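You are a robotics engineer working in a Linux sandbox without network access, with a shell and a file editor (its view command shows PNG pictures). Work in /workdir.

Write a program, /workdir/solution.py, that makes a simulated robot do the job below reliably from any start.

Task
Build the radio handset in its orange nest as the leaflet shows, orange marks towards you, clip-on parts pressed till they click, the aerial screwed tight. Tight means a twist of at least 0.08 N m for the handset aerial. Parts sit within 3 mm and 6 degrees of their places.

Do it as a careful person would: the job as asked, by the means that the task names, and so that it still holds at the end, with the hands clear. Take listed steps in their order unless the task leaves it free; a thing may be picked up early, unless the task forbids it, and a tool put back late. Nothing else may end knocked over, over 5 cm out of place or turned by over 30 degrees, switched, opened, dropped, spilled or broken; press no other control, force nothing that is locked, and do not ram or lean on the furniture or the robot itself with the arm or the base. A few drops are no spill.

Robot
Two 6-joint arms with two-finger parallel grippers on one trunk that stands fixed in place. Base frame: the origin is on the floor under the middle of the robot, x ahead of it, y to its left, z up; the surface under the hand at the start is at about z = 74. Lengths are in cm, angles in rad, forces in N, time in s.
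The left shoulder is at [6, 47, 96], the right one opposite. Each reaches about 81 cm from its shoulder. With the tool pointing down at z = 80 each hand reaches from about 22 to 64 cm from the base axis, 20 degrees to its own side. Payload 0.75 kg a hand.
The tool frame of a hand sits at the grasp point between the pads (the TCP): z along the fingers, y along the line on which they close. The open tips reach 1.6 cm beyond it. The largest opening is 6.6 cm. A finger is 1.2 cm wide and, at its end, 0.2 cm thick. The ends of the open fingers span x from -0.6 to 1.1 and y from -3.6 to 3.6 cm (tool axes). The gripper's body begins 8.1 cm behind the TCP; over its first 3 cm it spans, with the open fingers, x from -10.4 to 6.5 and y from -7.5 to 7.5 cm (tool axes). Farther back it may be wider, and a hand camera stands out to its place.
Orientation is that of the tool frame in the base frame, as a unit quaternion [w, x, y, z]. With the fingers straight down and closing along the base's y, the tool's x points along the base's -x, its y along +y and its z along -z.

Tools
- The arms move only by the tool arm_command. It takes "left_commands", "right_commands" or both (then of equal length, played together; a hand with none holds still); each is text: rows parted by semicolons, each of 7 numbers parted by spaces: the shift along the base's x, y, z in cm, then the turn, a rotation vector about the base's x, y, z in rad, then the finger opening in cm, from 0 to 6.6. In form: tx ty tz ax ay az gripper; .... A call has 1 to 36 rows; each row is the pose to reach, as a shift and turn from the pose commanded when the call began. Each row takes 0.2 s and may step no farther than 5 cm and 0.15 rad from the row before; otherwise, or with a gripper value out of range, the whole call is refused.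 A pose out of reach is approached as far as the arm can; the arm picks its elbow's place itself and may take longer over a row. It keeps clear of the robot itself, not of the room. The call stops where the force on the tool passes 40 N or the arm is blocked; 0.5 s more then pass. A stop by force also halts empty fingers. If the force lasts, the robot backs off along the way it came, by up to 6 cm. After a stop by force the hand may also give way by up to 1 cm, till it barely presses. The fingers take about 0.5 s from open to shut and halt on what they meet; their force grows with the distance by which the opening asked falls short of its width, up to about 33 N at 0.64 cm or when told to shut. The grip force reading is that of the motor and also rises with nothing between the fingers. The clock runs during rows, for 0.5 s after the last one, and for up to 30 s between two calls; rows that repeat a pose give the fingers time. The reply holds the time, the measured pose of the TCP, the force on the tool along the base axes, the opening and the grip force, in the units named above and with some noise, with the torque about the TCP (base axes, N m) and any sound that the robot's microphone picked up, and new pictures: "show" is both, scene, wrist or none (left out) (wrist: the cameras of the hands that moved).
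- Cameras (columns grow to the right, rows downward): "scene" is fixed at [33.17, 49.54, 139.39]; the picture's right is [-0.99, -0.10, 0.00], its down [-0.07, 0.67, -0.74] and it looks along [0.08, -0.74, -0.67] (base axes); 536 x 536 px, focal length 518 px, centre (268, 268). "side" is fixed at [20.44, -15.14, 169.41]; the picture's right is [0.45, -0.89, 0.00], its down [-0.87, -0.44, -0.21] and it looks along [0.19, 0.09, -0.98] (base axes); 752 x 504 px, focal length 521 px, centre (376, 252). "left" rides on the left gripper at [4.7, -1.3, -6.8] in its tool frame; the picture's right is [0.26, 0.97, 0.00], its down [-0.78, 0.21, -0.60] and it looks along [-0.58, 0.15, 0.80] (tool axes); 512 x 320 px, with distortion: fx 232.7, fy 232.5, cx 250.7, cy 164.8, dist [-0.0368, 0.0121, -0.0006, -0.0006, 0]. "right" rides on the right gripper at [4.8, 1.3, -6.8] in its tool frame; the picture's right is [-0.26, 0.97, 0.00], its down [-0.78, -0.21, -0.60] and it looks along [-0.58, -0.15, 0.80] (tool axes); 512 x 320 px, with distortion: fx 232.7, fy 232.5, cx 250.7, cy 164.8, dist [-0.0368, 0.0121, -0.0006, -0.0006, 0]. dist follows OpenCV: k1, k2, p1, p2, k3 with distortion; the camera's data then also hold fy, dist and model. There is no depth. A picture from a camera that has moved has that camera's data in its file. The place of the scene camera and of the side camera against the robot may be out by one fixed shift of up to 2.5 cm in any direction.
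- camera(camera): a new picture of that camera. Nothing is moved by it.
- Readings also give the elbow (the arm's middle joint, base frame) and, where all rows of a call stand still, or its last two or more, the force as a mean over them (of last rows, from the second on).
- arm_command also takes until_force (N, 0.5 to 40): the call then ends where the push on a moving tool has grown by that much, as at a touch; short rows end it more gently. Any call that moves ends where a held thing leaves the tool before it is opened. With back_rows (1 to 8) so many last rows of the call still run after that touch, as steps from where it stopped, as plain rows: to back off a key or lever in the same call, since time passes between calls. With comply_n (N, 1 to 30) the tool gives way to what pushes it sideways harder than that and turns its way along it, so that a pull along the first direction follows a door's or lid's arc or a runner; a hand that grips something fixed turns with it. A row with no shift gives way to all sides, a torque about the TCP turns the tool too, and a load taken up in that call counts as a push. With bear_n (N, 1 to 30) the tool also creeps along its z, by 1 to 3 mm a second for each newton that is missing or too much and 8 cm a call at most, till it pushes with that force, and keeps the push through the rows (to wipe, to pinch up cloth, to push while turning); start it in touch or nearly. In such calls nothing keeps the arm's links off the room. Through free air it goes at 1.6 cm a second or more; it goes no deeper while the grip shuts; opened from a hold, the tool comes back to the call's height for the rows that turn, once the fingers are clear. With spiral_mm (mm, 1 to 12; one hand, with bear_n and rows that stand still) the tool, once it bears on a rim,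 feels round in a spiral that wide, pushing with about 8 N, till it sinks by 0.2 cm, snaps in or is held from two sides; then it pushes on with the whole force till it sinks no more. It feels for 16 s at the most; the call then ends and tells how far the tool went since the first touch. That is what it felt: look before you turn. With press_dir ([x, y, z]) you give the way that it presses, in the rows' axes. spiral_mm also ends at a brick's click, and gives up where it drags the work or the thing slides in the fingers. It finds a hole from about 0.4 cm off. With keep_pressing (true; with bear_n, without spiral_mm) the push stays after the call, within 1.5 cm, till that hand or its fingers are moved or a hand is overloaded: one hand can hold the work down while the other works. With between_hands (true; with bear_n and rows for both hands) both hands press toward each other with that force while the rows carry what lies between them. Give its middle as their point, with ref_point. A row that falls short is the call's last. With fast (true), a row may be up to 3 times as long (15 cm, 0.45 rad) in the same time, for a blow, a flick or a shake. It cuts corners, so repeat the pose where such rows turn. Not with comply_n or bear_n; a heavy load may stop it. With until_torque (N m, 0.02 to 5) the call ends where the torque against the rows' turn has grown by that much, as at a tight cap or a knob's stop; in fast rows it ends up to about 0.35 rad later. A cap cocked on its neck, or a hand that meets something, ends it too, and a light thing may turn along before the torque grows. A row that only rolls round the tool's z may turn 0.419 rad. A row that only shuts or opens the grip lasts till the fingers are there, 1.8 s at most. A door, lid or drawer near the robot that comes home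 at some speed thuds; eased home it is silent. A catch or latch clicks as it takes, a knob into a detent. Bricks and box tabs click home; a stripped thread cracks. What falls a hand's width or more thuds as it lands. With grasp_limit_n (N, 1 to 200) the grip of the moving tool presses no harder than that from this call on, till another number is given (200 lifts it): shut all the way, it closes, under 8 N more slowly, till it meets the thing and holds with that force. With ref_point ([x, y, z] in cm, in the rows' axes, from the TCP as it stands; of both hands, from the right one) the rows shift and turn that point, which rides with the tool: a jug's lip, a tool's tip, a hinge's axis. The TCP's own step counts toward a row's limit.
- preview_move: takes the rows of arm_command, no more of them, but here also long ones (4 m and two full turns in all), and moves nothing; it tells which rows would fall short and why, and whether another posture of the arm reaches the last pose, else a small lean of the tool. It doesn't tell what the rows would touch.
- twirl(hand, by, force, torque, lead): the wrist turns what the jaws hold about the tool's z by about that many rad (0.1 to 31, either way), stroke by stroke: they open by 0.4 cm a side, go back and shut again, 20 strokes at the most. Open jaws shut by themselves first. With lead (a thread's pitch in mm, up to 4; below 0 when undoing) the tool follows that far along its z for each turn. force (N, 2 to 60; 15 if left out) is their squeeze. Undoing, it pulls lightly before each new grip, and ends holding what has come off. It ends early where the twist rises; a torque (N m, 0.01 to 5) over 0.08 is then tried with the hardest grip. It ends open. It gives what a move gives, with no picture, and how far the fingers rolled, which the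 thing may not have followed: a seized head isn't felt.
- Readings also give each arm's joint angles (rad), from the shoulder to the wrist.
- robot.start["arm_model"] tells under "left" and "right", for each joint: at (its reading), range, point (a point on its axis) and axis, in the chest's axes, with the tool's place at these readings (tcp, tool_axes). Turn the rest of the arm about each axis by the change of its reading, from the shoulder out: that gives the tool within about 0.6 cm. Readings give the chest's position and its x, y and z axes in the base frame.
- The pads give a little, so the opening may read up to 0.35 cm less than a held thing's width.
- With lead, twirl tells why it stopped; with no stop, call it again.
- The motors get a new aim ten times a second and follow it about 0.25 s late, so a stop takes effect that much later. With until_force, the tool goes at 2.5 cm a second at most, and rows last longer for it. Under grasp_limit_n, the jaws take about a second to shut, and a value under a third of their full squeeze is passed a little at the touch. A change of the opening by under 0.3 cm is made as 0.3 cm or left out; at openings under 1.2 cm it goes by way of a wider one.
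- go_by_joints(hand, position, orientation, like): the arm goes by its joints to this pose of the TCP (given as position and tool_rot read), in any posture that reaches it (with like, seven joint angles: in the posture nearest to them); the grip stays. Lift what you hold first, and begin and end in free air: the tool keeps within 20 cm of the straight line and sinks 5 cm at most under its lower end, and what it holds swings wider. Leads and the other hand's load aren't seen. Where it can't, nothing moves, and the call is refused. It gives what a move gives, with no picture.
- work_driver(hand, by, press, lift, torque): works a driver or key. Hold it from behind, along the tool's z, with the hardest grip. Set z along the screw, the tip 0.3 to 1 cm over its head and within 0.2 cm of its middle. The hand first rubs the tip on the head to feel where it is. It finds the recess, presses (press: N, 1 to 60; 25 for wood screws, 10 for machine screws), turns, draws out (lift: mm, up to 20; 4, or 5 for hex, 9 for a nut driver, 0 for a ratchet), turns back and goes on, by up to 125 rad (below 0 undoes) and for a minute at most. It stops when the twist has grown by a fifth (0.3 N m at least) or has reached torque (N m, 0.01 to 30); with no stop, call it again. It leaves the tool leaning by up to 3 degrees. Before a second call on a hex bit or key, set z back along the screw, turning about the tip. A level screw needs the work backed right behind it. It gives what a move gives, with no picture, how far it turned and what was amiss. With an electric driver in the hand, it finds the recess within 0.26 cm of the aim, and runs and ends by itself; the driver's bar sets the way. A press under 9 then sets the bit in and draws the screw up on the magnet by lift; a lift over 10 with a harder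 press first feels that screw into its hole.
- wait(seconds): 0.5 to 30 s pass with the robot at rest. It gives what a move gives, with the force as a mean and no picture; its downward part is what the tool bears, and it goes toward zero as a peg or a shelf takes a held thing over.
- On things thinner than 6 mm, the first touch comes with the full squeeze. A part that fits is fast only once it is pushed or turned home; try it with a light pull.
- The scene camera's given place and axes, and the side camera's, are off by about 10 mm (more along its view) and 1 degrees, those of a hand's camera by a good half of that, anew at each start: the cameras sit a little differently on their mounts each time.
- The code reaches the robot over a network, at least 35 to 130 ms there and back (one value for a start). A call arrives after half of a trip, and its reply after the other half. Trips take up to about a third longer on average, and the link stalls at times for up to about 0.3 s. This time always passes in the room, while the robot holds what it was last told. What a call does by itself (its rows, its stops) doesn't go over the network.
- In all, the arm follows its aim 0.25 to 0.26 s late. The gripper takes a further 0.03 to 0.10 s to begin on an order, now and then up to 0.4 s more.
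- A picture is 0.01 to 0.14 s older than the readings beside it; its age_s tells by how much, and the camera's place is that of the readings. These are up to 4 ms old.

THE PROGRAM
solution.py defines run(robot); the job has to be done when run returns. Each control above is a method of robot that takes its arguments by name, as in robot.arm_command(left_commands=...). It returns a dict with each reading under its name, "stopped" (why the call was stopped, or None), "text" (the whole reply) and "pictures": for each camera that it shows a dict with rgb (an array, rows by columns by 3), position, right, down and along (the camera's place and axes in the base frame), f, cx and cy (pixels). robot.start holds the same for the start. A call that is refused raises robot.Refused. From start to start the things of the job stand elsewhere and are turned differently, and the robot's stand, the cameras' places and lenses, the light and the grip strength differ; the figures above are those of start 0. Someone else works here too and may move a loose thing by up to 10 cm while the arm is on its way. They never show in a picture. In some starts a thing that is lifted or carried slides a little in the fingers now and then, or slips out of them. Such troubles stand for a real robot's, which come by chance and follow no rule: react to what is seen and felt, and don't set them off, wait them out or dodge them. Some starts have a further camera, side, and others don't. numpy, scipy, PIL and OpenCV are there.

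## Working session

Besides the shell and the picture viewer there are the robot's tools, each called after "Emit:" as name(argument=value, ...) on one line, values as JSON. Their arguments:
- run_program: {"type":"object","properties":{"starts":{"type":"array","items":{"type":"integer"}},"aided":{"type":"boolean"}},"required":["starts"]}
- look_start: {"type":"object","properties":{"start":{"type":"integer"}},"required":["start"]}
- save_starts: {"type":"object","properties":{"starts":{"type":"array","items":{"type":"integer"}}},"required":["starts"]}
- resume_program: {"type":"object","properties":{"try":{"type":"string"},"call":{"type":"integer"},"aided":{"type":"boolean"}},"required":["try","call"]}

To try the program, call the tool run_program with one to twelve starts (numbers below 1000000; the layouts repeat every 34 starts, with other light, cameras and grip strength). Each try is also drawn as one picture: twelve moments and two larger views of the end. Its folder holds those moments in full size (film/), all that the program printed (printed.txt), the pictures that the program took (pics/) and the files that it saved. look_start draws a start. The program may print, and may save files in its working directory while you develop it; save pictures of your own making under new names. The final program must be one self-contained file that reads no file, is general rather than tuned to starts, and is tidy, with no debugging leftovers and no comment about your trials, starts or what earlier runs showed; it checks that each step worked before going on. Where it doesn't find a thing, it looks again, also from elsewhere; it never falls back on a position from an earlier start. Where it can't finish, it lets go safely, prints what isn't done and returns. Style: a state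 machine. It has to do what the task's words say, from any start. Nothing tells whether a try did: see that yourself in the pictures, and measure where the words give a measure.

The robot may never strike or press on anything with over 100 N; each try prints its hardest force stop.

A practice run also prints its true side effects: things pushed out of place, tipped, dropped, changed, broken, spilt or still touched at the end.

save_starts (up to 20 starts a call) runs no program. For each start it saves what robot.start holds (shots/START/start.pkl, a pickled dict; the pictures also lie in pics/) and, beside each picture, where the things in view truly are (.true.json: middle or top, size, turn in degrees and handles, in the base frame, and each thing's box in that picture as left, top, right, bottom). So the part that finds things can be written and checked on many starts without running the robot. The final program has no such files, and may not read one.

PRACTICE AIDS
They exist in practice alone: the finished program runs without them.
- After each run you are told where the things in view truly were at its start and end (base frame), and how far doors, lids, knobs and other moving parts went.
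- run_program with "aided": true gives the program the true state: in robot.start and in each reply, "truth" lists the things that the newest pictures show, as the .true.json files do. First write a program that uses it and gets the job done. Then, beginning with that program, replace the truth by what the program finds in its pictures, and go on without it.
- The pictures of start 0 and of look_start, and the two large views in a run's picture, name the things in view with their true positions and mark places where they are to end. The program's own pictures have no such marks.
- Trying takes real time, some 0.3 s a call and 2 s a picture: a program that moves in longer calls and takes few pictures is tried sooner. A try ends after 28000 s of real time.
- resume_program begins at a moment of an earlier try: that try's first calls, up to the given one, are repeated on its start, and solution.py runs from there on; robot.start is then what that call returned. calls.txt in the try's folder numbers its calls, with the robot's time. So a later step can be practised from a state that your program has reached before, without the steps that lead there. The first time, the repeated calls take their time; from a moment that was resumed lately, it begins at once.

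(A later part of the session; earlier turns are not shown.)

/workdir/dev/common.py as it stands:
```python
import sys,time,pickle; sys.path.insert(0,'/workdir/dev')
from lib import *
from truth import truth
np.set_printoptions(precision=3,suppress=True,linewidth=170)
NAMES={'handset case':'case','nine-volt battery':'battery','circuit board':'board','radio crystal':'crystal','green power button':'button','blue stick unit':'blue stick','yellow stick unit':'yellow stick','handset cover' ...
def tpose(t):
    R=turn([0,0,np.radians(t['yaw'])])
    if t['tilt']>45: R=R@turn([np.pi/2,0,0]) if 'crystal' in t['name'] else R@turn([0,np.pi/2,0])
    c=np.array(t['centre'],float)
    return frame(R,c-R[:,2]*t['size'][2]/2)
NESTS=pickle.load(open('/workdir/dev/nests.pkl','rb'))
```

```bash
cd /workdir; cat src/20_parts.py src/60_scene.py; cat dev/harness.py; cat dev/nt.sh
```

```text
# ---------------------------------------------------------------- the kit
# A part's own axes: x to the user's right, -y towards the user, z up from its underside.

NEST_TOP, CASE_FLOOR, CASE_TOP, BOARD_TOP, COVER_TOP, SHAFT_TOP = 0.5, 0.32, 1.1, 1.18, 3.18, 2.6
STICK_X, STUD, LENS_PIN, BUTTON_PIN, SOCKET = 4.2, (0, 1.5), (-1.3, -1.4), (1.1, -1.3), (0, 1.1)
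UPRIGHT, ON_SIDE, ON_EDGE, UPSIDE_DOWN = np.eye(3), turn(np.pi / 2 * X), turn(np.pi / 2 * Y), turn(np.pi * X)
ROUND = 24
FULL_SQUEEZE = 200.0


def nest_shape():
    shape = Shape().box((-9.15, 9.15), (-4.35, 4.35), (0, NEST_TOP), 'orange')
    fence = (NEST_TOP, NEST_TOP + 0.27)
    for i in (-1, 1):
        shape.box((i * 7.05, i * 7.44), (-3.35, 3.35), fence, 'plain', 0.6)
        for j in (-1, 1):
            shape.box((i * 4.56, i * 7.05), (j * 2.95, j * 3.35), fence, 'plain', 0.6)
            shape.disc(i * 8.51, j * 3.7, NEST_TOP, 0.28, 'screw')
    return shape.dot('orange', Z, *product((-8, 0, 8), (-2, 2), [NEST_TOP]))


def marked(shape, half, low, high):
    outline = [(-half, -2.91, low), (half, -2.91, low), (half, -2.91, high), (-half, -2.91, high)]
    return shape.patch(outline, -Y, 'orange').dot('orange', -Y, *product((-1, 0, 1), [-2.91], [(low + high) / 2]))


def case_shape():
    floor, top = CASE_FLOOR, CASE_TOP
    shape = Shape().outline((-7, 7), (-2.9, 2.9), (0, top), 'dark').box((-4.72, 4.72), (-2.9, 2.9), (0, floor), None)
    shape.box((-4.72, 4.72), (-2.63, 2.63), (floor, top), 'plain', hollow=True)
    shape.rim(0, 0, 2.45, 1.34, 0.22, (floor, floor + 0.27), 'plain', 0.6)
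    for k in (-1, 1):
        shape.box((k * 4.72, k * 7), (-2.9, 2.9), (0, top), None).box((-4.72, 4.72), (k * 2.63, k * 2.9), (floor, top), None)
        shape.box((k * 6.5, k * 6.66), (-2.56, 2.56), (top, top + 0.34), 'plain')
        shape.lathe(k * 5.62, 1.1, [(0.29, top), (0.29, top + 0.33)], 'light')
        shape.dot('light', Z, (k * 5.62, 1.1, top + 0.33)).dot('dark', Z, (k * 5.62, -1.1, top), (k * 3.7, 0, floor))
    return marked(shape.dot('dark', Y, *product((-1, 0, 1), [2.9], [0.7])), 2.02, 0.38, 1.06)


def battery_shape():
    shape = Shape().box((-2.34, 2.06), (-1.25, 1.25), (0.07, 1.66), 'orange', 0.5)
    terminals = Shape().lathe(-0.85, 0.62, [(0.35, 2.03), (0.35, 2.4)], 'plain').lathe(-0.85, -0.62, [(0.27, 2.03), (0.27, 2.4)], 'plain')
    shape.add(terminals, frame(ON_EDGE)).dot('orange', Z, *product((-2, 1.7), (-0.9, 0.9), [1.67]))
    return shape.dot('orange', -X, *product([-2.4], (-0.62, 0.62), [0.85])).dot('orange', -Z, (0, 0, 0.03)).dot(
        'orange', Y, (0, 1.27, 0.85)).dot('orange', -Y, (0, -1.27, 0.85))


def board_shape():
    top = BOARD_TOP
    shape = Shape().box((-6.4, 6.4), (-2.3, 2.3), (top - 0.16, top), 'green')
    for k, paint in ((-1, 'blue'), (1, 'yellow')):
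        shape.rim(k * STICK_X, 0, 1.365, 1.365, 0.195, (top, top + 0.29), paint)
        shape.box((k * 4.84, k * 6.4), (-2.25, 2.25), (0, top - 0.16), 'plain')
        shape.dot(paint, Z, *product((k * STICK_X - 1.45, k * STICK_X + 1.45), (-1.45, 1.45), [top + 0.27]))
    shape.rim(*SOCKET, 0.675, 0.42, 0.22, (top, top + 0.33), 'dark')
    shape.lathe(*BUTTON_PIN, [(0.3, top), (0.3, top + 0.28)], 'dark')
    return shape.dot('green', Z, *product((-STICK_X, -1.8, 1.8, STICK_X), (-0.5, 0.5), [top]))


def crystal_shape():
    """A mirror-like can with rounded edges: only the flats that face the eye stand out."""
    shape, outer, flat = Shape().box((-0.63, 0.63), (-0.38, 0.38), (0.02, 1.38), None), (0.65, 0.4, 0.7), (0.57, 0.32, 0.595)
    for axis, side in product(range(3), (-1, 1)):
        normal, u, v = side * np.eye(3)[axis], *(np.eye(3)[k] * flat[k] for k in (axis - 1, axis - 2))
        shape.patch(0.7 * Z + outer[axis] * normal + [u + v, u - v, -u - v, v - u], normal, 'plain', 0.4)
    return shape


def stick_shape(paint):
    shape = Shape().box((-1.29, 1.29), (-1.29, 1.29), (0, 1.26), paint, 0.6).lathe(0, 0, [(0.93, 1.26), (0.5, 1.94)], 'dark', 0.5)
    shape.lathe(0, 0, [(0.46, 1.94), (0.46, SHAFT_TOP)], 'plain', 0.5).lathe(0, 0, [(0.3, SHAFT_TOP), (0.3, 3.06)], 'plain', 0.5)
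    for out in (X, Y, -X, -Y):
        shape.dot(paint, out, 1.3 * out + 0.6 * Z).dot('dark', unit(out + 0.5 * Z), 0.73 * out + 1.6 * Z)
    return shape.dot(paint, -Z, (0, 0, 0))


def cover_shape():
    top = COVER_TOP
    shape = Shape().box((-7, 7), (-2.9, 2.9), (0, top), 'plain')
    for x, y, radius in ((-STICK_X, 0, 1.075), (STICK_X, 0, 1.075), (*BUTTON_PIN, 0.7)):
        shape.disc(x, y, top, radius, 'dark').dot('dark', Z, (x, y, top))
    shape.lathe(*LENS_PIN, [(0.29, top), (0.29, top + 0.3)], 'dark').lathe(*STUD, [(0.2, top), (0.2, top + 0.8)], 'plain')
    shape.dot('light', Z, (-1.1, 1.3, top), (1.3, 1.4, top), (-6.2, 0, top), (6.2, 0, top))
    return marked(shape, 1.78, 0.04, 0.66)


def knob_shape(profile, paint, bore):
    radius, height = profile[0][0], profile[-1][1]
    shape = Shape().lathe(0, 0, profile, paint, 0).disc(0, 0, 0, bore, 'dark', -Z)
    for out in (X, Y, -X, -Y):
        shape.dot(paint, out, radius * out + 0.4 * height * Z)
        shape.dot(paint, Z, 0.1 * out + height * Z).dot('dark', -Z, 0.1 * out)
    return shape


def aerial_shape():
    shape = Shape().lathe(0, 0, [(0.97, 0), (0.97, 1.92), (0.28, 2.62)], 'dark', 0)
    shape.lathe(0, 0, [(0.28, 2.62), (0.28, 8.14)], 'dark', 0).lathe(0, 0, [(0.39, 8.14), (0.39, 8.85)], 'dark', 0)
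    for out in (X, Y, -X, -Y):
        shape.dot('dark', out, 0.95 * out + Z, 0.28 * out + 5 * Z, 0.37 * out + 8.5 * Z)
    return shape.dot('dark', Z, 8.95 * Z)


@dataclass
class Hold:
    """Two opposite faces to pinch: the axis that joins them, the box between them, and points to pinch at.

    A hold that is not firm only serves to shift the part; one with yaws may be turned so about the upright through it.
    """
    axis: int
    spans: tuple
    points: list
    cost: float = 0.0
    squeeze: float = FULL_SQUEEZE
    firm: bool = True
    yaws: tuple = (0.0,)


class Body:
    """A rigid thing that looks alike in so many turns, with its pose on its carrier: the floor (None), the nest or a hand."""

    def __init__(self, name, shape, symmetry, rests):
        self.name, self.shape, self.symmetry, self.rests = name, shape, symmetry, rests
        self.carrier = self.local = None
        self.fitted, self.ends_alike = False, name == 'crystal'

    @property
    def known(self):
        return self.local is not None

    @property
    def pose(self):
        return self.local if self.carrier is None else self.carrier.pose @ self.local

    @property
    def middle(self):
        return apply(self.pose, self.shape.centre)

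    def correct(self, step):
        if self.known:
            self.local = nudge(self.local, step)

    def about_middle(self, rotation):
        return frame(rotation, self.shape.centre - rotation @ self.shape.centre)

    def turns(self, count=None):
        """The changes of pose that make no difference, as far as is known."""
        turns = [frame(turn(angle * Z)) for angle in np.linspace(0, 2 * np.pi, count or self.symmetry, endpoint=False)]
        return np.array(turns + [self.about_middle(UPSIDE_DOWN) @ pose for pose in turns if self.ends_alike])

    def looks(self):
        """The changes of pose that a camera cannot tell."""
        if self.name == 'crystal':
            return np.array([self.about_middle(turn(k * np.pi / 2 * Y) @ side) for k in range(4) for side in (UPRIGHT, UPSIDE_DOWN)])
        return self.turns(360 if self.symmetry == ROUND else None)

    def nearest(self, pose, like, by_looks=False):
        """Of the poses that are the same as this one, that which is turned least from like."""
        poses = pose @ (self.looks() if by_looks or self.symmetry == ROUND else self.turns())
        return poses[np.einsum('nij,ij->n', poses[:, :3, :3], like[:3, :3]).argmax()]

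    def alike(self, pose, other):
        step = gap(self.nearest(pose, other, by_looks=True), other)
        return np.linalg.norm(step[:3]) < 0.2 and np.linalg.norm(step[3:]) < 0.8

    def resting(self, rotation, place):
        """The pose with this rotation in which the thing stands on a point."""
        offset = rotation @ self.shape.centre
        offset[2] = (self.shape.hull @ rotation[2]).min()
        return frame(rotation, place - offset)


class Part(Body):
    """A part of the kit. It meets its host from entry above its seat on; its joint is loose, a clip or a thread."""

    def __init__(self, name, shape, host, seat, entry, symmetry, rests, holds, joint='clip'):
        super().__init__(name, shape, symmetry, rests)
        self.host, self.seat, self.entry, self.holds, self.joint = host, seat, entry, holds, joint
        self.last_seen, self.sure, self.doubted, self.caught = None, False, False, False


def kit():
    """The parts in the leaflet's order."""
    ledge = NEST_TOP + CASE_TOP
    deck, roof = ledge + BOARD_TOP, ledge + COVER_TOP
    tumbling = (UPRIGHT, ON_SIDE, UPSIDE_DOWN)

    def along(xs, z):
        return [(x, 0, z) for x in xs]

    def round_hold(radius, low, high, x=0.0, y=0.0, **more):
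        return Hold(1, ((x - 0.25, x + 0.25), (y - radius, y + radius), (low, high)),
                    [(x, y, z) for z in np.linspace(low, high, int((high - low) / 0.35) + 2)[1:-1]], **more)

    def stick(paint, x):
        return Part(f'{paint} stick', stick_shape(paint), 'board', shift(x, 0, deck), 0.4, 4, (ON_SIDE, UPRIGHT),
                    [Hold(1, ((-1.3, 1.3), (-1.3, 1.3), (0, 1.25)), along((0,), 0.6) + along((-0.5, 0, 0.5), 0.9))])

    def cap(paint, x):
        return Part(f'{paint} cap', knob_shape([(0.88, 0), (0.88, 1.13), (0.76, 1.36)], paint, 0.35), f'{paint} stick',
                    shift(x, 0, deck + SHAFT_TOP), 0.55, ROUND, tumbling, [round_hold(0.9, 0, 1.2)])

    return [
        Part('case', case_shape(), 'nest', shift(0, 0, NEST_TOP), 0.3, 1, (UPRIGHT,),
             [Hold(1, ((-7, 7), (-2.9, 2.9), (0, CASE_TOP)), along((-3, -1.5, 0, 1.5, 3), 0.6))], 'loose'),
        Part('battery', battery_shape(), 'case', shift(0.05, 0, NEST_TOP + CASE_FLOOR + 0.05), 0.3, 1, (UPRIGHT, ON_SIDE),
             [Hold(1, ((-2.4, 2.0), (-1.3, 1.3), (0.1, 1.6)), along((-1, 0, 1), 0.9)),
              Hold(0, ((-2.4, 2.4), (-1.0, 1.0), (0.5, 1.2)), along((0,), 0.85), 3.0),
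              Hold(2, ((-2.4, 2.0), (-1.2, 1.2), (0, 1.7)), along((0,), 0.85), 1.0)], 'loose'),
        Part('board', board_shape(), 'case', shift(0, 0, ledge), 0.4, 1, (UPRIGHT,),
             [Hold(1, ((-6.4, 6.4), (-2.3, 2.3), (0.85, 1.4)), along((-3, -1.5, 0, 1.5, 3), 1.13))]),
        Part('crystal', crystal_shape(), 'board', shift(*SOCKET, deck), 0.4, 2, (ON_SIDE, UPRIGHT),
             [Hold(0, ((-0.65, 0.65), (-0.4, 0.4), (0, 1.4)), along((0,), 0.7) + along((0,), 1.0)),
              Hold(1, ((-0.65, 0.65), (-0.4, 0.4), (0, 1.4)), along((0,), 0.7) + along((0,), 1.0)),
              Hold(2, ((-0.65, 0.65), (-0.4, 0.4), (0, 1.4)), along((0,), 0.7))]),
        Part('button', knob_shape([(0.585, 0), (0.585, 2.26), (0.43, 2.48)], 'green', 0.38), 'board', shift(*BUTTON_PIN, deck),
             0.4, ROUND, (ON_SIDE, UPRIGHT, UPSIDE_DOWN), [round_hold(0.6, 0, 2.2)]),
        stick('blue', -STICK_X), stick('yellow', STICK_X),
        Part('cover', cover_shape(), 'board', shift(0, 0, ledge), 0.4, 1, (UPRIGHT,),
             [Hold(1, ((-7, 7), (-2.9, 2.9), (0, COVER_TOP)), along((-5, -3, -1.5, 0, 1.5, 3, 5), 2.0), squeeze=11.0),
              round_hold(0.2, COVER_TOP, COVER_TOP + 0.8, *STUD, cost=5.0, firm=False, yaws=np.radians(range(0, 180, 30)))]),
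        Part('aerial', aerial_shape(), 'cover', shift(*STUD, roof), 0.8, ROUND, (UPRIGHT, ON_SIDE),
             [round_hold(0.95, 0, 1.95), round_hold(0.28, 3.2, 5.0, cost=3.0, firm=False)], 'thread'),
        Part('lens', knob_shape([(0.585, 0), (0.585, 0.85), (0.48, 1.13), (0.2, 1.33)], 'red', 0.35), 'cover', shift(*LENS_PIN, roof),
             0.4, ROUND, tumbling, [round_hold(0.6, 0, 1.0)]),
        cap('blue', -STICK_X), cap('yellow', STICK_X)]
# ---------------------------------------------------------------- keeping track of things

TABLE = 74.0


def spreads(pose, axes, turns, shifts, about=(0, 0, 0)):
    return np.linalg.inv(firmness(pose, axes, turns, shifts, about))


def silhouette(view, shape, pose):
    return cv2.convexHull(np.round(view.project(apply(pose, shape.hull))).astype(np.int32))


def pixel_doubt(view, shape, pose, cov):
    """By how many pixels the shape's corners may be out."""
    corners = shape.hull[::1 + len(shape.hull) // 8]
    seen = apply(pose, corners)
    moves = [view.project(apply(nudge(pose, 0.01 * step), corners)) - view.project(seen) for step in np.linalg.cholesky(cov).T]
    return 100 * np.sqrt(np.square(moves).sum(axis=(0, 2)).mean() / 2)


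class Scene:
    """The nest and the parts, as the hands' cameras have shown them."""

    def __init__(self, belief):
        self.belief = belief
        self.nest, self.parts = Body('nest', nest_shape(), 2, (UPRIGHT,)), kit()
        self.named = {body.name: body for body in (self.nest, *self.parts)}

    @property
    def level(self):
        return self.nest.pose[2, 3] if self.nest.known else TABLE

    def others(self, view, body):
        return [other for other in self.named.values()
                if other is not body and other.known and other.carrier in (None, self.nest, view.hand)]

    def screens(self, view, body, pose):
        """The things that may hide some of a body at this pose in the camera's axes."""
        x, y, w, h = cv2.boundingRect(silhouette(view, body.shape, pose))
        found = []
        for other in self.others(view, body):
            place = view.sees(other)
            a, b, c, d = cv2.boundingRect(silhouette(view, other.shape, place))
            if apply(place, other.shape.hull)[:, 2].min() > 0.5 and a < x + w and x < a + c and b < y + h and y < b + d:
                found.append((other.shape, place))
        return found

    def fit_near(self, view, body, pose, cov, screens):
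        """The best match near a pose that is known this well."""
        firm, doubt = np.linalg.inv(cov), pixel_doubt(view, body.shape, pose, cov)
        starts = [pose]
        if doubt > 1.5:
            centre = apply(pose, body.shape.centre)
            along = centre @ pose[:3, :3]
            scale = np.sqrt(along @ cov[3:, 3:] @ along) / (centre @ centre)
            vague = scale * np.ptp(silhouette(view, body.shape, pose), axis=0).max() > 3
            starts += [slide_search(view, body.shape, shift(*(k * scale * centre)) @ pose, 3 * doubt + 2, screens)[1]
                       for k in ((-1.4, 0, 1.4) if vague else (0,))]
        reaches = (10, 7, 5, 3, 2, 1.5, 1.5)[np.searchsorted([-8, -5, -1.5], -doubt):]
        return max((refine(view, body.shape, start, pose, firm, screens, reaches) for start in starts), key=lambda m: m.count)

    def match(self, view, body):
        """The best match where a body is thought to be; None if too little of it shows."""
        pose = view.sees(body)
        if apply(pose, body.shape.centre)[2] < 3:
            return None
        screens = self.screens(view, body, pose)
        if len(visible_edges(view, body.shape, pose, screens).index) < 16:
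            return None
        return self.fit_near(view, body, pose, self.belief.spread(view, body), screens)

    def take_in(self, view, only=None):
        """Learns from all that is near in a view, the clearest first; gives the share of each thing's edges that showed."""
        matches = {body: self.match(view, body) for body in ([only] if only else self.others(view, None))
                   if np.ptp(body.shape.hull, axis=0).max() > 0.065 * np.linalg.norm(body.middle - view.pose[:3, 3])}
        order = sorted(filter(matches.get, matches), key=lambda body: -matches[body].count * matches[body].share ** 2)
        for body in order:
            if body is not order[0] and body.carrier is not view.hand:
                matches[body] = self.match(view, body) or matches[body]
            match = matches[body]
            if match.share > (0.58 if body.name != 'crystal' else 0.7) or body.carrier is view.hand and match.share > 0.4:
                self.belief.absorb(view, body, match)
            elif match.share > 0.4 and body is not self.nest and not body.fitted:
                body.correct(gap(view.sees(body), match.pose))
        return {body: matches[body].share for body in order}

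    def put(self, part, carrier, pose, cov):
        part.carrier, part.local = carrier, inverse(carrier.pose) @ pose
        self.belief.reset(part, cov)

    def lay(self, part, pose, place=0.3, yaw=0.08):
        """The part rests on the table at about this pose."""
        up = pose[2, :3]
        rotation = aligning(pose[:3, :3] @ (np.sign(up) * (np.abs(up) == np.abs(up).max())), Z) @ pose[:3, :3]
        pose = part.resting(rotation, apply(pose, part.shape.centre) * [1, 1, 0] + self.level * Z)
        self.put(part, self.nest, pose, spreads(pose, np.eye(3), (0.005, 0.005, yaw), (place, place, 0.05), part.shape.centre))

    def lose(self, part):
        if part.known:
            part.last_seen = part.middle
        part.carrier = part.local = None
        part.fitted = part.sure = part.doubted = part.caught = False
        part.ends_alike = part.name == 'crystal'

    def seat_of(self, part):
        """Where the part belongs, by where its host is."""
        host = self.named[part.host]
        if host is self.nest or not host.fitted:
            return self.nest.pose @ part.seat
        level = host.nearest(host.local, np.eye(4))
        return self.nest.pose @ shift(*(level[:3, 3] - host.seat[:3, 3])) @ spun(part.seat, heading(level), host.seat[:3, 3])

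    def offset(self, part):
        """By how much the part is turned and shifted from its seat."""
        return gap(part.nearest(self.seat_of(part), part.pose), part.pose)

    def relief(self, without=(), fitted=()):
        """All things but some and those in a hand, with some taken to be at their seats already."""
        lying = [body for body in self.named.values() if body.known and body.carrier in (None, self.nest)]
        things = [(body.shape, self.seat_of(body) if body in fitted else body.pose) for body in lying if body not in without]
        places = [(part.middle if part.known else part.last_seen, part) for part in self.parts]
        return Relief(self.nest.pose[:3, 3], things, [(place, np.ptp(part.shape.hull, axis=0)[:2].max() / 2 + 2)
                                                      for place, part in places if place is not None])
import sys,os; sys.path.insert(0,'/workdir/dev')
from common import *
import lib,traceback,builtins
def _note(*w):
    with open('notes.txt','a') as f: print(*w,file=f)
lib.note=note=_note
lib.print=lambda *w:(_note('>>',*w),builtins.print(*w) if 'fitted.' not in w[0] else None)
class Tap:
    def __init__(s,robot,n=0,start=None): s._r=robot;s.n=n;s.start=start or robot.start;s.Refused=robot.Refused;s.truth={};s.t=0;s.grab(robot.start)
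    def grab(s,r):
        s.t=r.get('t',s.t)
        for t in r.get('truth') or []:
            if t['name'] in NAMES: s.truth[NAMES[t['name']]]=t
    def __getattr__(s,k):
        f=getattr(s._r,k)
        def g(**a):
            try: r=f(**a)
            except s.Refused as e: s.n+=1;note('   REFUSED',e);raise
            s.n+=1;s.grab(r)
            with open('replies.txt','a') as f_: print('#',s.n,k,{x:y for x,y in a.items() if 'commands' not in x},'\n'+'\n'.join(l for l in r['text'].split('\n') if not l.startswith(('chest','truth')))[:1500],file=f_)
            if r.get('stopped'): note('   STOP',r['stopped'][:90])
            if r.get('heard'): note('   HEARD',r['heard'])
            return r
        return g
SHAPES={'nest':nest_shape(),**{p.name:p.shape for p in kit()}}
def save(job,step,tag):
    ids={id(b.shape):b.name for b in job.scene.named.values()};ids[id(job.robot)]='robot';ids.update({id(h.arm.reply):'reply' for h in job.worker.hands.values()})
    class P(pickle.Pickler):
        def persistent_id(s,o): return ids.get(id(o))
    with open(f'ck_{tag}.pkl','wb') as f: P(f).dump((job,step.name,job.robot.truth))
def load(path,robot):
    class U(pickle.Unpickler):
        def persistent_load(s,k): return robot if k=='robot' else robot._r.start if k=='reply' else SHAPES[k]
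    job,step,tr=U(open(path,'rb')).load()
    for b in job.scene.named.values(): b.__dict__.setdefault('ends_alike',b.name=='crystal')
    robot.truth={**tr,**robot.truth};return job,Step[step]
TAP=[None]
_take=Scene.take_in
def take_in(self,view,only=None):
    pri={b.name:view.sees(b) for b in self.others(view,None)}
    m=_take(self,view,only)
    if TAP[0]:
        pickle.dump(dict(joints=view.joints,side=view.hand.side,mount=view.hand.calibration.mount,width=view.width,cam=view.pose,prior=pri,post={b.name:view.sees(b) for b in self.others(view,None)},merits={b.name:x for b,x in m.items()},held=view.hand.load and view.hand.load.name,meta=view.meta),open('v%03d.pkl'%view.call,'wb'))
        note('   [v%03d]'%view.call)
    return m
Scene.take_in=take_in
_init=HandView.__init__
def init(self,picture,hand,width): _init(self,picture,hand,width);self.meta={k:v for k,v in picture.items() if k!='rgb'};self.call=TAP[0].n if TAP[0] else 0
HandView.__init__=init
def versus(job):
    out=[]
    for p in job.scene.parts:
        t=job.robot.truth.get(p.name)
        if t and p.known: out.append('%s %s'%(p.name,(p.middle-t['centre']).round(1)))
        else: out.append(p.name+' ?')
    note('   vs truth',' '.join(out))
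def play(robot,run=None,call=0,until=None,step=None):
    if run:
        src=f'/workdir/runs/{run}';robot=Tap(robot,call,pickle.load(open(src+'/start.pkl','rb')));job,at=load(f'{src}/ck_{call}.pkl',robot)
    else:
        robot=Tap(robot);job,at=Job(robot),Step.SURVEY
    step=Step[step] if step else at
    pickle.dump(robot.start,open('start.pkl','wb'));TAP[0]=robot
    while step is not Step.DONE:
        if step.name!='CHOOSE': note('==',step.name,job.part.name if job.part else '','call',robot.n,'t',round(robot.t),'cpu',round(time.process_time()))
        if step.name not in('PLAN','VERIFY'): save(job,step,robot.n)
        if until and until(job,step): break
        before=step
        try: step=job.advance(step)
        except Exception: note(traceback.format_exc());builtins.print('CRASH',traceback.format_exc()[-200:]);return
        if before.name=='SURVEY': versus(job)
        if before.name=='VERIFY' and (t:=robot.truth.get(job.part.name)): note('   truth',t['centre'],t['yaw'],t['tilt'])
#!/bin/bash
# nt.sh RUN_START from-pattern [max lines] ; only the present part's share is shown
python3 - "$@" <<'P'
import sys,re
t=open(f'/workdir/runs/{sys.argv[1]}/notes.txt').read().replace(']\n   see',']');n=int(sys.argv[3]) if len(sys.argv)>3 else 60;on=False;part='';out=[]
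for l in t.split('\n'):
    on=on or re.search(sys.argv[2],l)
    m=re.match(r'== (\w+) (.*?) ?call (\d+) t (\d+)',l)
    if m: part=m[2];l=f'\n{m[1]} {m[2]} c{m[3]} t{m[4]}:'
    m=re.match(r'   \[v(\d+)\](.*?)(\|(.*))?$',l)
    if m:
        s=re.search(r'(?<![a-z] )\b'+part+r':([\d.]+)',m[2]) if part else None
        v=[float(x) for x in re.findall(r'-?[\d.]+',m[4] or '')];big=v and (max(map(abs,v[:3]))>.025 or max(map(abs,v[3:]))>.12)
        l=f'v{m[1]}={s[1] if s else "-"}'+(m[4] if big else '')
    l=re.sub(r' +',' ',l).replace('[ ','[').replace(' ]',']').replace('-0. ','0 ').replace(' False','').replace('(the readings are from after the stop); the commanded pose is now the measured one','')
    l=re.sub(r'(?<![\d])0\.(?=\d)','.',l);l=re.sub(r'-?(?<![\d])0\.(?!\d)','0',l)
    if on and not l.startswith((' File','Traceback')): out.append(l if l.startswith('\n') else ('\n ' if re.match(r' ?(peck|stroke|>>|find|back)',l) else ' |')+l.strip()[:150])
print('\n'.join(''.join(out).split('\n')[:n]))
P
```

```bash
cd /workdir; cat src/68_look.py src/65_find.py; cat src/45_belief.py
```

```text
# ---------------------------------------------------------------- looking round


class Looker:
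    """Moves the hands' cameras to where they see what is needed."""

    # Where the left camera stands to see the nest, and the bearing of the picture's top; the right one mirrors it.
    NEST_VIEWS = (((-3, 5, 29), -np.pi / 2), ((0, 12, 26), 0.0), ((-16, 9, 25), np.pi))

    def __init__(self, robot):
        self.belief = Belief()
        self.scene = Scene(self.belief)
        self.finder = Finder(self.scene)
        self.hands = {side: Hand(robot, side, self.belief) for side in SIDES}
        self.parked, self.false_leads, self.last_share = set(), [], 0.0

    def park(self, side):
        hand = self.hands[side]
        if side not in self.parked:
            if self.scene.nest.known:
                hand.travel(hand.parking, self.scene.relief())
            else:
                hand.swing(hand.joints_for(hand.parking))
            self.parked.add(side)

    def use(self, side):
        """One hand, with the other out of its way."""
        self.park('right' if side == 'left' else 'left')
        self.parked.discard(side)
        return self.hands[side]

    def see(self, view, body=None):
        """Takes a view in and notes the parts that are missing from it; gives the share of the body's edges that showed."""
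        before = body and body.local
        shares = self.scene.take_in(view)
        note('   see', ' '.join(f'{other.name}:{share:.2f}' for other, share in shares.items()), '|', gap(before, body.local).round(2) if body else '')
        for part, share in shares.items():
            if share < 0.2 and part in self.scene.parts and not part.fitted and part.carrier is self.scene.nest:
                part.doubted = True
        self.last_share = shares.get(body, 0.0)
        return self.last_share

    def calibrate(self, side):
        """Shows the nest to a hand's camera from several sides, seeking it first if need be; gives the views."""
        hand, nest, mirror = self.use(side), self.scene.nest, np.array([1, SIDES[side], 1])
        guesses, views, seen = cycle([(46, 0), (44, 12), (44, -12), (54, 0), (38, 0)]), [], 0
        for eye, azimuth in 3 * self.NEST_VIEWS:
            place = nest.pose[:3, 3] if nest.known else np.r_[next(guesses), TABLE]
            view = hand.swing(hand.joints_for(hand.aimed(place + mirror * eye, place, azimuth * SIDES[side])), look=True)
            views.append(view)
            seen += self.see(view, nest) > 0.58 if nest.known else self.finder.find_nest(view)
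            if seen >= 2 and len(views) >= 3:
                return views
        raise Setback(f'the {side} camera does not find the nest')

    def viewpoints(self, targets, distance):
        """Hands and tool poses for seeing one of the targets, their cameras' poses, and what speaks against each."""
        relief, sides, tools, cameras, costs = self.scene.relief(), [], [], [], []
        for side, hand in self.hands.items():
            poses, cost = hand.viewpoints(targets, distance, relief)
            sides += [side] * len(poses)
            tools.append(poses)
            cameras.append(poses @ hand.calibration.mount)
            costs.append(cost + 0.5 * (side in self.parked))
        return sides, np.vstack(tools), np.vstack(cameras), np.concatenate(costs)

    def view_from(self, side, tool):
        return self.use(side).travel(tool, self.scene.relief(), WIDEST, look=True)

    def look_over(self, region, distance, views, most=8):
        """The views, with as many new ones as it takes to show the region sharply."""
        points, lack = self.finder.lack(views, region)
        if not len(points):
            return views
        _, spaced = np.unique((points[:, :2] // 9).astype(int), axis=0, return_inverse=True)
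        sides, tools, cameras, costs = self.viewpoints([points[spaced.ravel() == k].mean(axis=0) for k in np.unique(spaced)], distance)
        costs[tools[:, 2, 3] < self.scene.level + 11.5 * (not self.scene.named['aerial'].known)] = np.inf
        gains = np.zeros((len(tools), len(points)))
        for side, hand in self.hands.items():
            blank, mine = hand.blank(WIDEST), np.array(sides) == side
            seen = placed(np.linalg.inv(cameras[mine]), points)
            gains[mine] = blank.shows(blank.project(seen), 12) * np.minimum(detail(seen), 0.8)
        chosen = []
        while len(chosen) < most and len(tools):
            worth = np.minimum(gains, lack) @ lack
            best = (worth / (4 + costs)).argmax()
            if worth[best] < (1.5 if chosen or views else 0):
                break
            chosen.append(best)
            lack = np.maximum(lack - gains[best], 0)
        views = list(views)
        for k in sorted(chosen, key=lambda k: (sides[k] in self.parked, sides[k], tools[k][0, 3])):
            views.append(self.view_from(sides[k], tools[k]))
            self.see(views[-1])
        return views

    def place(self, part, pose):
        """Takes a part to be where it has been sighted, on the table or on other things."""
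        pose = part.nearest(pose, part.pose, by_looks=True) if part.known else pose
        if apply(pose, part.shape.hull)[:, 2].min() < self.scene.level + 0.4:
            self.scene.lay(part, pose)
        else:
            self.scene.put(part, self.scene.nest, pose, spreads(pose, np.eye(3), 0.05, 0.25))

    def pick_out(self, views, parts, region, base=0.0):
        """Finds what it can of the parts in the views, the plainest first."""
        for part in sorted(parts, key=lambda part: list(TELLS).index(part.name)):
            left = region.copy()
            for _, place in filter(lambda lead: lead[0] is part, self.false_leads):
                left &= ~self.finder.region(place, 1.5)
            sighting = Sighting(np.eye(4)) if part.known else self.finder.find(views, part, left, base)
            if not part.known: note('   find', part.name, round(sighting.merit, 2), round(sighting.lead, 2), apply(sighting.pose, part.shape.centre).round(1))
            if sighting.merit > (0.3 if part.name == 'crystal' else 0.42):
                self.place(part, sighting.pose)

    def search(self, parts, attempt):
        """Looks for lost parts, first round where each was last seen, then over the whole bench."""
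        scene, views = self.scene, []
        for part in parts:
            if part.last_seen is not None and not part.known:
                region = self.finder.region(part.last_seen, 10 + np.ptp(part.shape.hull, axis=0).max() / 2)
                for most in (1, 4):
                    if not part.known:
                        views = self.look_over(region, 22, views, most)
                        self.pick_out(views, [part], region)
        if not all(part.known for part in parts):
            views = self.look_over(self.finder.region(), (22, 19, 25)[attempt % 3], views, 14)
            self.pick_out(views, parts, self.finder.region())

    def close_look(self, part, pose, avoid):
        """A view of a part at this pose, from near by and from elsewhere than the views to avoid."""
        middle = apply(pose, part.shape.centre)
        for distance in 12.5 + 0.55 * np.ptp(part.shape.hull, axis=0).max() + np.array([0, 4, 9]):
            sides, tools, cameras, costs = self.viewpoints([middle], distance)
            if len(tools):
                break
        else:
            raise Setback(f'no camera gets near the {part.name}')
        ways = unit(cameras[:, :3, 3] - middle)
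        lying = part.symmetry == ROUND and abs(pose[2, 2]) < 0.5
        costs += 4 * np.maximum(0, 0.6 - np.abs(ways @ pose[:3, 2])) if lying else 4 * np.abs(ways[:, 2] - 0.93)
        for view in avoid:
            costs += 3 * np.exp(8 * (ways @ unit(view.pose[:3, 3] - middle) - 1))
        sight = middle + ways[:, None] * np.linspace(1.5, 9, 12)[:, None]
        costs += 3 * (sight[..., 2] < self.scene.relief(without=[part]).height(sight, 0.6)).any(axis=1)
        blanks = {side: hand.blank(WIDEST) for side, hand in self.hands.items()}
        corners = placed(np.linalg.inv(cameras) @ pose, part.shape.hull)
        costs += [4 * (1 - blanks[side].shows(blanks[side].project(seen), 8).mean()) for side, seen in zip(sides, corners)]
        return self.view_from(sides[costs.argmin()], tools[costs.argmin()])

    def inspect(self, part):
        """Makes sure, from near by, where and how a loose part lies; tells whether it is there."""
        pose, views = part.pose, []
        base = max(0.0, apply(pose, part.shape.hull)[:, 2].min() - self.scene.level)
        while len(views) < 3:
            views.append(self.close_look(part, pose, views))
            share = self.see(views[-1], part)
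            sighting = self.finder.compare(views, part, [part.pose if share > 0.4 else pose])
            if sighting.merit < 0.6 or part.name == 'crystal':
                found = self.finder.find(views, part, self.finder.region(part.middle, 3 + np.ptp(part.shape.hull, axis=0).max() / 2), base)
                sighting = self.finder.compare(views, part, [found.pose, sighting.pose]) if found.merit else sighting
            note('   inspect', part.name, round(share, 2), round(sighting.merit, 2), round(sighting.lead, 2), gap(pose, sighting.pose).round(2))
            if sighting.merit > 0.45 and sighting.lead > 0.05 and len(views) > (part.name == 'crystal') or sighting.merit < 0.2:
                break
        if sighting.merit < 0.4:
            return False
        if share < 0.58 or not part.alike(sighting.pose, part.pose):
            self.place(part, sighting.pose)
            self.scene.take_in(views[-1], part)
        part.sure, part.doubted = True, False
        return True
# ---------------------------------------------------------------- finding things

# What gives a thing away from above: its paint, the height and half width of the spot, and the spot's place on it.
TELLS = {'nest': ('orange', NEST_TOP, 4.4, (0, 0, NEST_TOP)), 'cover': ('dark', COVER_TOP, 1.0, (STICK_X, 0, COVER_TOP)),
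         'case': ('dark', 0.8, 3.2, (0, 0, 0.8)), 'board': ('green', 1.2, 2.8, (0, 0, BOARD_TOP)),
         'battery': ('orange', 1.2, 1.6, (-0.2, 0, 0.85)), 'blue stick': ('blue', 1.5, 1.0, (0, 0, 0.6)),
         'yellow stick': ('yellow', 1.5, 1.0, (0, 0, 0.6)), 'aerial': ('dark', 1.2, 1.0, (0, 0, 1.1)),
         'blue cap': ('blue', 0.8, 0.9, (0, 0, 0.7)), 'yellow cap': ('yellow', 0.8, 0.9, (0, 0, 0.7)),
         'button': ('green', 0.7, 0.8, (0, 0, 1.2)), 'lens': ('red', 0.7, 0.6, (0, 0, 0.65)),
         'crystal': ('edgy', 0.6, 0.7, (0, 0, 0.7))}


def detail(seen):
    """How much a picture tells of points at these places in the camera's axes."""
    return np.minimum(25 / np.linalg.norm(seen, axis=-1), 1.6) ** 4


@dataclass
class Sighting:
    """A pose at which a thing may be, how much speaks for it (0 to 1), and how much less for any other."""
    pose: np.ndarray
    merit: float = 0.0
    lead: float = 0.0


class Finder:
    """Searches pictures for things, on a chart of the table."""

    CELL = 0.25
    CHART = np.stack(np.meshgrid(np.arange(16, 80, CELL), np.arange(-50, 48, CELL), [0.0]), -1)[:, :, 0]

    def __init__(self, scene):
        self.scene = scene

    def region(self, centre=(46, 0), radius=60):
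        """The cells within a radius of a point, on the bench round the nest."""
        near = np.linalg.norm(self.CHART[..., :2] - centre[:2], axis=-1) < radius
        if self.scene.nest.known:
            x, y, _ = np.moveaxis(self.CHART - self.scene.nest.middle, -1, 0)
            near &= (x > -21) & (x < 24) & (y > -33) & (y < 35.5)
        return near

    def sharpness(self, view, height, body=None, step=1):
        """The chart's pixels in a view, and how sharply it shows each cell; nil where known things but body are in the way."""
        seen = apply(inverse(view.pose), self.CHART[::step, ::step] + (self.scene.level + height) * Z)
        pixels, taken = view.project(seen), np.zeros_like(view.blocked)
        for other in self.scene.others(view, body):
            if apply(view.sees(other), other.shape.hull)[:, 2].min() > 0.5:
                cv2.fillConvexPoly(taken, silhouette(view, other.shape, view.sees(other)), 1)
        free = view.shows(pixels) & (seen[..., 2] > 2) & (view.sample(pixels, cv2.dilate(taken, np.ones((7, 7)))) == 0)
        return pixels, (free * detail(seen)).astype(np.float32)

    def seeds(self, views, body, region, most, base=0.0):
        """Places that have the body's paint and about its size in all views that show them, and how well each stands out."""
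        paint, height, size, _ = TELLS[body.name]
        total = weight = 0
        for view in views:
            if paint == 'edgy':
                xx, _, yy = view.slopes[0]
                layer = np.minimum(np.sqrt(xx + yy) / 0.05, 1)[FARTHEST:-FARTHEST, FARTHEST:-FARTHEST] * view.paints[..., 0]
            else:
                layer = np.ascontiguousarray(view.paints[..., PAINTS.index(paint)])
            pixels, sharp = self.sharpness(view, base + height, body)
            total, weight = total + sharp * view.sample(pixels, layer), weight + sharp
        inner, outer = (cv2.GaussianBlur(total / (weight + 0.05), (0, 0), k * size / self.CELL) for k in (0.7, 1.6))
        response = inner - 1.3 * outer
        if paint == 'edgy':
            response = inner - 0.8 * cv2.dilate(inner, cv2.circle(np.zeros((19, 19), np.uint8), (9, 9), 9, 1))
        peaks = (response >= cv2.dilate(response, np.ones((int(2 * size / self.CELL) | 1,) * 2))) & region
        peaks &= response > max(0.05, 0.3 * response[peaks].max(initial=0))
        order = np.argsort(-response[peaks])[:most]
        return self.CHART[peaks][order] + (self.scene.level + base + height) * Z, response[peaks][order]

    def judge(self, view, body, pose, screens, place=0.25):
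        """The best match of a thing that rests at about this pose in the camera's axes, and its merit by edges and paint."""
        cov = spreads(pose, view.pose[:3, :3].T, (0.025, 0.025, 0.1), (place, place, 0.2), body.shape.centre)
        if not self.scene.nest.known:
            cov += self.scene.belief.hand_spread(view, pose)
        match = self.scene.fit_near(view, body, pose, cov, screens)
        paint = paint_agreement(view, body.shape, match.pose, screens)
        return match, match.share * (0.8 if paint is None else 0.2 + 0.8 * paint)

    def scan(self, view, body, seed, base=0.0):
        """The best matches of a body that rests in any of its ways with its tell at about the seed."""
        _, _, size, spot = TELLS[body.name]
        scale, floor = view.focal[0] / np.linalg.norm(seed - view.pose[:3, 3]), (self.scene.level + base) * Z
        back, tried = inverse(view.pose), []
        screens = self.scene.screens(view, body, back @ body.resting(np.eye(3), seed * [1, 1, 0] + floor))
        for rest in body.rests:
            radius = np.linalg.norm(((body.shape.hull - spot) @ rest.T)[:, :2], axis=1).max()
            turns = body.symmetry if abs(rest[2, 2]) > 0.9 else 1
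            count = 1 if turns == ROUND else max(3, int(np.ceil(max(16, 1.3 * radius * scale) / turns)))
            for k in range(count):
                pose = body.resting(turn(2 * np.pi * k / count / turns * Z) @ rest, floor)
                pose = shift(*(seed - apply(pose, spot))[:2]) @ pose
                score, pose = slide_search(view, body.shape, back @ pose, 0.9 * size * scale + 3, screens)
                tried.append((score + 0.3 * (paint_agreement(view, body.shape, pose, screens) or 0), pose))
        tried.sort(key=lambda entry: -entry[0])
        poses = [pose for score, pose in tried[:4] if score > tried[0][0] - 0.15]
        return sorted((self.judge(view, body, pose, screens) for pose in poses), key=lambda entry: -entry[1])

    def clearest(self, views, body, pose):
        """The views that show a body at this pose, the clearest first, each with its weight and what stands in front."""
        shown = []
        for view in views:
            seen = inverse(view.pose) @ pose
            corners = apply(seen, body.shape.hull)
            if corners[:, 2].min() > 2 and view.shows(view.project(corners)).any():
                screens = self.scene.screens(view, body, seen)
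                free = view.shows(view.project(corners))
                for screen, place in screens:
                    free &= ~screen.hides(inverse(place)[:3, 3], apply(inverse(place), corners))
                weight = free.mean() ** 2 * (25 / max(np.linalg.norm(corners.mean(axis=0)), 15)) ** 3
                shown += [(weight, view, screens)] if weight > 0.05 else []
        return sorted(shown, key=lambda entry: -entry[0])

    def weigh(self, views, body, pose):
        """What the clearest views make of a body at about this pose."""
        shown = self.clearest(views, body, pose)[:4]
        judged = [(weight, view, *self.judge(view, body, inverse(view.pose) @ pose, screens, 0.35)) for weight, view, screens in shown]
        if not judged:
            return Sighting(pose)
        _, view, match, _ = max(judged, key=lambda entry: entry[0] * entry[3] ** 4)
        merit = sum(entry[0] * entry[3] for entry in judged) / (sum(entry[0] for entry in judged) + 0.05)
        usual = abs(pose[2, 2] - body.rests[0][2, 2]) < 0.5
        return Sighting(view.pose @ match.pose, merit * (1.0 if usual else 0.9))

    def compare(self, views, body, poses):
        """The best of these poses and their half turns, with its lead over the others."""
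        distinct = []
        for pose in poses:
            for pose in (pose, spun(pose, np.pi, apply(pose, body.shape.centre))):
                if len(distinct) < 6 and not any(body.alike(pose, other) for other in distinct):
                    distinct.append(pose)
        best, *others = sorted((self.weigh(views, body, pose) for pose in distinct), key=lambda sighting: -sighting.merit)
        best.lead = best.merit - max((other.merit for other in others if not body.alike(other.pose, best.pose)), default=0)
        return best

    def find(self, views, part, region, base=0.0):
        """The likeliest pose of a part that lies within the region, on a surface this high."""
        best = Sighting(np.eye(4))
        for seed, response in zip(*self.seeds(views, part, region, 5, base)):
            trust = min(response / 0.45, 1.1) if part.name == 'crystal' else 1.0
            if best.merit > 0.6 * trust:
                break
            upright = part.resting(np.eye(3), seed * [1, 1, 0] + (self.scene.level + base) * Z)
            found = [(merit, view.pose @ match.pose) for _, view, _ in self.clearest(views, part, upright)[:2]
                     for match, merit in self.scan(view, part, seed, base)[:3] if merit > 0.25]
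            if found:
                sighting = self.compare(views, part, [pose for _, pose in sorted(found, key=lambda entry: -entry[0])])
                sighting.merit *= trust
                best = max(best, sighting, key=lambda sighting: sighting.merit)
        return best

    def lack(self, views, region):
        """Points on the bare parts of the region, and by how much the views fall short of showing each sharply."""
        points, lack = self.CHART[::8, ::8] + (self.scene.level + 0.4) * Z, region[::8, ::8] * 1.0
        for view in views:
            lack -= np.minimum(self.sharpness(view, 0.4, step=8)[1], 0.8)
        for body in self.scene.named.values():
            if body.known:
                lack[body.shape.holds(apply(inverse(body.pose), points), grow=1.2)] = 0
        return points[lack > 0], lack[lack > 0]

    def find_nest(self, view):
        """Takes the nest from a view; tells whether it showed it."""
        nest, belief = self.scene.nest, self.scene.belief
        found = [entry for seed in self.seeds([view], nest, self.region(radius=32), 2)[0] for entry in self.scan(view, nest, seed)]
        match, merit = max(found, key=lambda entry: entry[1] * entry[0].count, default=(None, 0))
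        if merit < 0.55 or match.count < 110:
            return False
        pose = view.pose @ match.pose
        yaw = wrapped(2 * heading(pose) + np.pi) / 2 - np.pi / 2
        nest.local = frame(turn(yaw * Z), [*pose[:2, 3], TABLE])
        belief.reset(nest, np.diag(np.square([1e-4, 1e-4, 0.15, 3, 3, 0.5])))
        pose = match.pose @ frame(turn(np.pi * round(wrapped(yaw - heading(pose)) / np.pi) * Z))
        belief.absorb(view, nest, refine(view, nest.shape, pose, view.sees(nest), np.linalg.inv(belief.spread(view, nest))))
        return True
# ---------------------------------------------------------------- what is known, and how well


class Calibration:
    """What an arm's readings miss: joint offsets, flex under its weight, play that changes as it moves, the gripper's seat."""

    PLAY = np.array([3.0, 3.0, 3.0, 5.0, 5.0, 5.0]) * 1e-3
    SPREADS = np.r_[[0.03] * 6, [1.0] * 6, PLAY, [0.006] * 3, [0.1] * 3]

    def __init__(self, linkage, mount):
        self.linkage, self.mount = linkage, mount
        self.values = np.zeros(24)
        self.seen_from = None

    def correct(self, step):
        self.values = self.values + step

    def error(self, joints):
        offsets, flex, play, _ = self.values.reshape(4, 6)
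        return offsets + flex * self.linkage.sag(joints) + play

    def tool(self, joints):
        return nudge(self.linkage.tool(joints + self.error(joints)), self.values[18:])

    def joints_for(self, tools, near=None):
        """The readings at which the tool truly takes one pose, or roughly many poses like those near these readings."""
        joints = self.linkage.solve(tools @ inverse(nudge(np.eye(4), self.values[18:])))
        return joints - self.error(joints - self.error(joints) if near is None else near)

    def sensitivity(self, joints, pose):
        """How a thing that rides with the tool is nudged by each of the values."""
        by_joints = np.kron(np.eye(2), pose[:3, :3].T) @ self.linkage.jacobian(joints + self.error(joints), pose[:3, 3])
        return np.c_[by_joints, by_joints * self.linkage.sag(joints), by_joints, carried(inverse(self.tool(joints)) @ pose)]


class Belief:
    """A Kalman filter over the arms' calibrations and the poses of the nest and the parts."""

    FLOOR = np.diag(np.square([0.002] * 3 + [0.015] * 3))

    def __init__(self):
        self.cov, self.slots = np.zeros((0, 0)), {}

    def reset(self, member, cov):
        """From now on the member is known this well, and apart from all else."""
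        if member not in self.slots:
            self.slots[member] = slice(len(self.cov), len(self.cov) + len(cov))
            self.cov = np.pad(self.cov, (0, len(cov)))
        slot = self.slots[member]
        self.cov[slot], self.cov[:, slot] = 0, 0
        self.cov[slot, slot] = cov

    def loosen(self, member, cov):
        self.cov[self.slots[member], self.slots[member]] += cov

    def drift(self, calibration, joints):
        """Forgets as much of an arm's play as its way from the last picture to these readings calls for."""
        if calibration.seen_from is not None:
            way = np.abs(joints - calibration.seen_from)
            kept = np.exp(-(way.max() / 0.6) ** 1.5 - 0.04 * np.tanh(way / 0.003))
            index = self.slots[calibration].start + np.arange(12, 18)
            calibration.values[12:18] *= kept
            self.cov[index] *= kept[:, None]
            self.cov[:, index] *= kept
            self.cov[index, index] += (1 - kept ** 2) * calibration.PLAY ** 2
        calibration.seen_from = joints

    def sensitivity(self, view, body):
        """How the body's pose against the camera is nudged by each unknown."""
        out = np.zeros((6, len(self.cov)))
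        out[:, self.slots[body]] = np.eye(6)
        if body.carrier is not view.hand:
            out[:, self.slots[view.hand.calibration]] = -view.hand.calibration.sensitivity(view.joints, body.pose)
            if body.carrier:
                out[:, self.slots[body.carrier]] = carried(body.local)
        return out

    def spread(self, view, body):
        """The covariance of the body's pose against the camera."""
        sensitivity = self.sensitivity(view, body)
        return sensitivity @ self.cov @ sensitivity.T + self.FLOOR

    def hand_spread(self, view, pose):
        """The covariance, against the camera, that the arm alone gives to a fixed thing seen at this pose."""
        sensitivity, slot = view.hand.calibration.sensitivity(view.joints, view.pose @ pose), self.slots[view.hand.calibration]
        return sensitivity @ self.cov[slot, slot] @ sensitivity.T

    def absorb(self, view, body, match):
        """Takes in a match that was made with the present spread as its prior."""
        sensitivity, firm = self.sensitivity(view, body), np.linalg.inv(self.spread(view, body))
        gain = self.cov @ sensitivity.T @ firm
        before = view.sees(body)
        wanted = sensitivity @ gain @ gap(before, match.pose)
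        self.correct(gain @ gap(before, match.pose))
        self.correct(gain @ (wanted - gap(before, view.sees(body))))
        self.cov -= gain @ (np.linalg.inv(firm) - np.linalg.inv(firm + match.information)) @ gain.T
        self.cov = (self.cov + self.cov.T) / 2

    def correct(self, step):
        for member, slot in self.slots.items():
            member.correct(step[slot])
```

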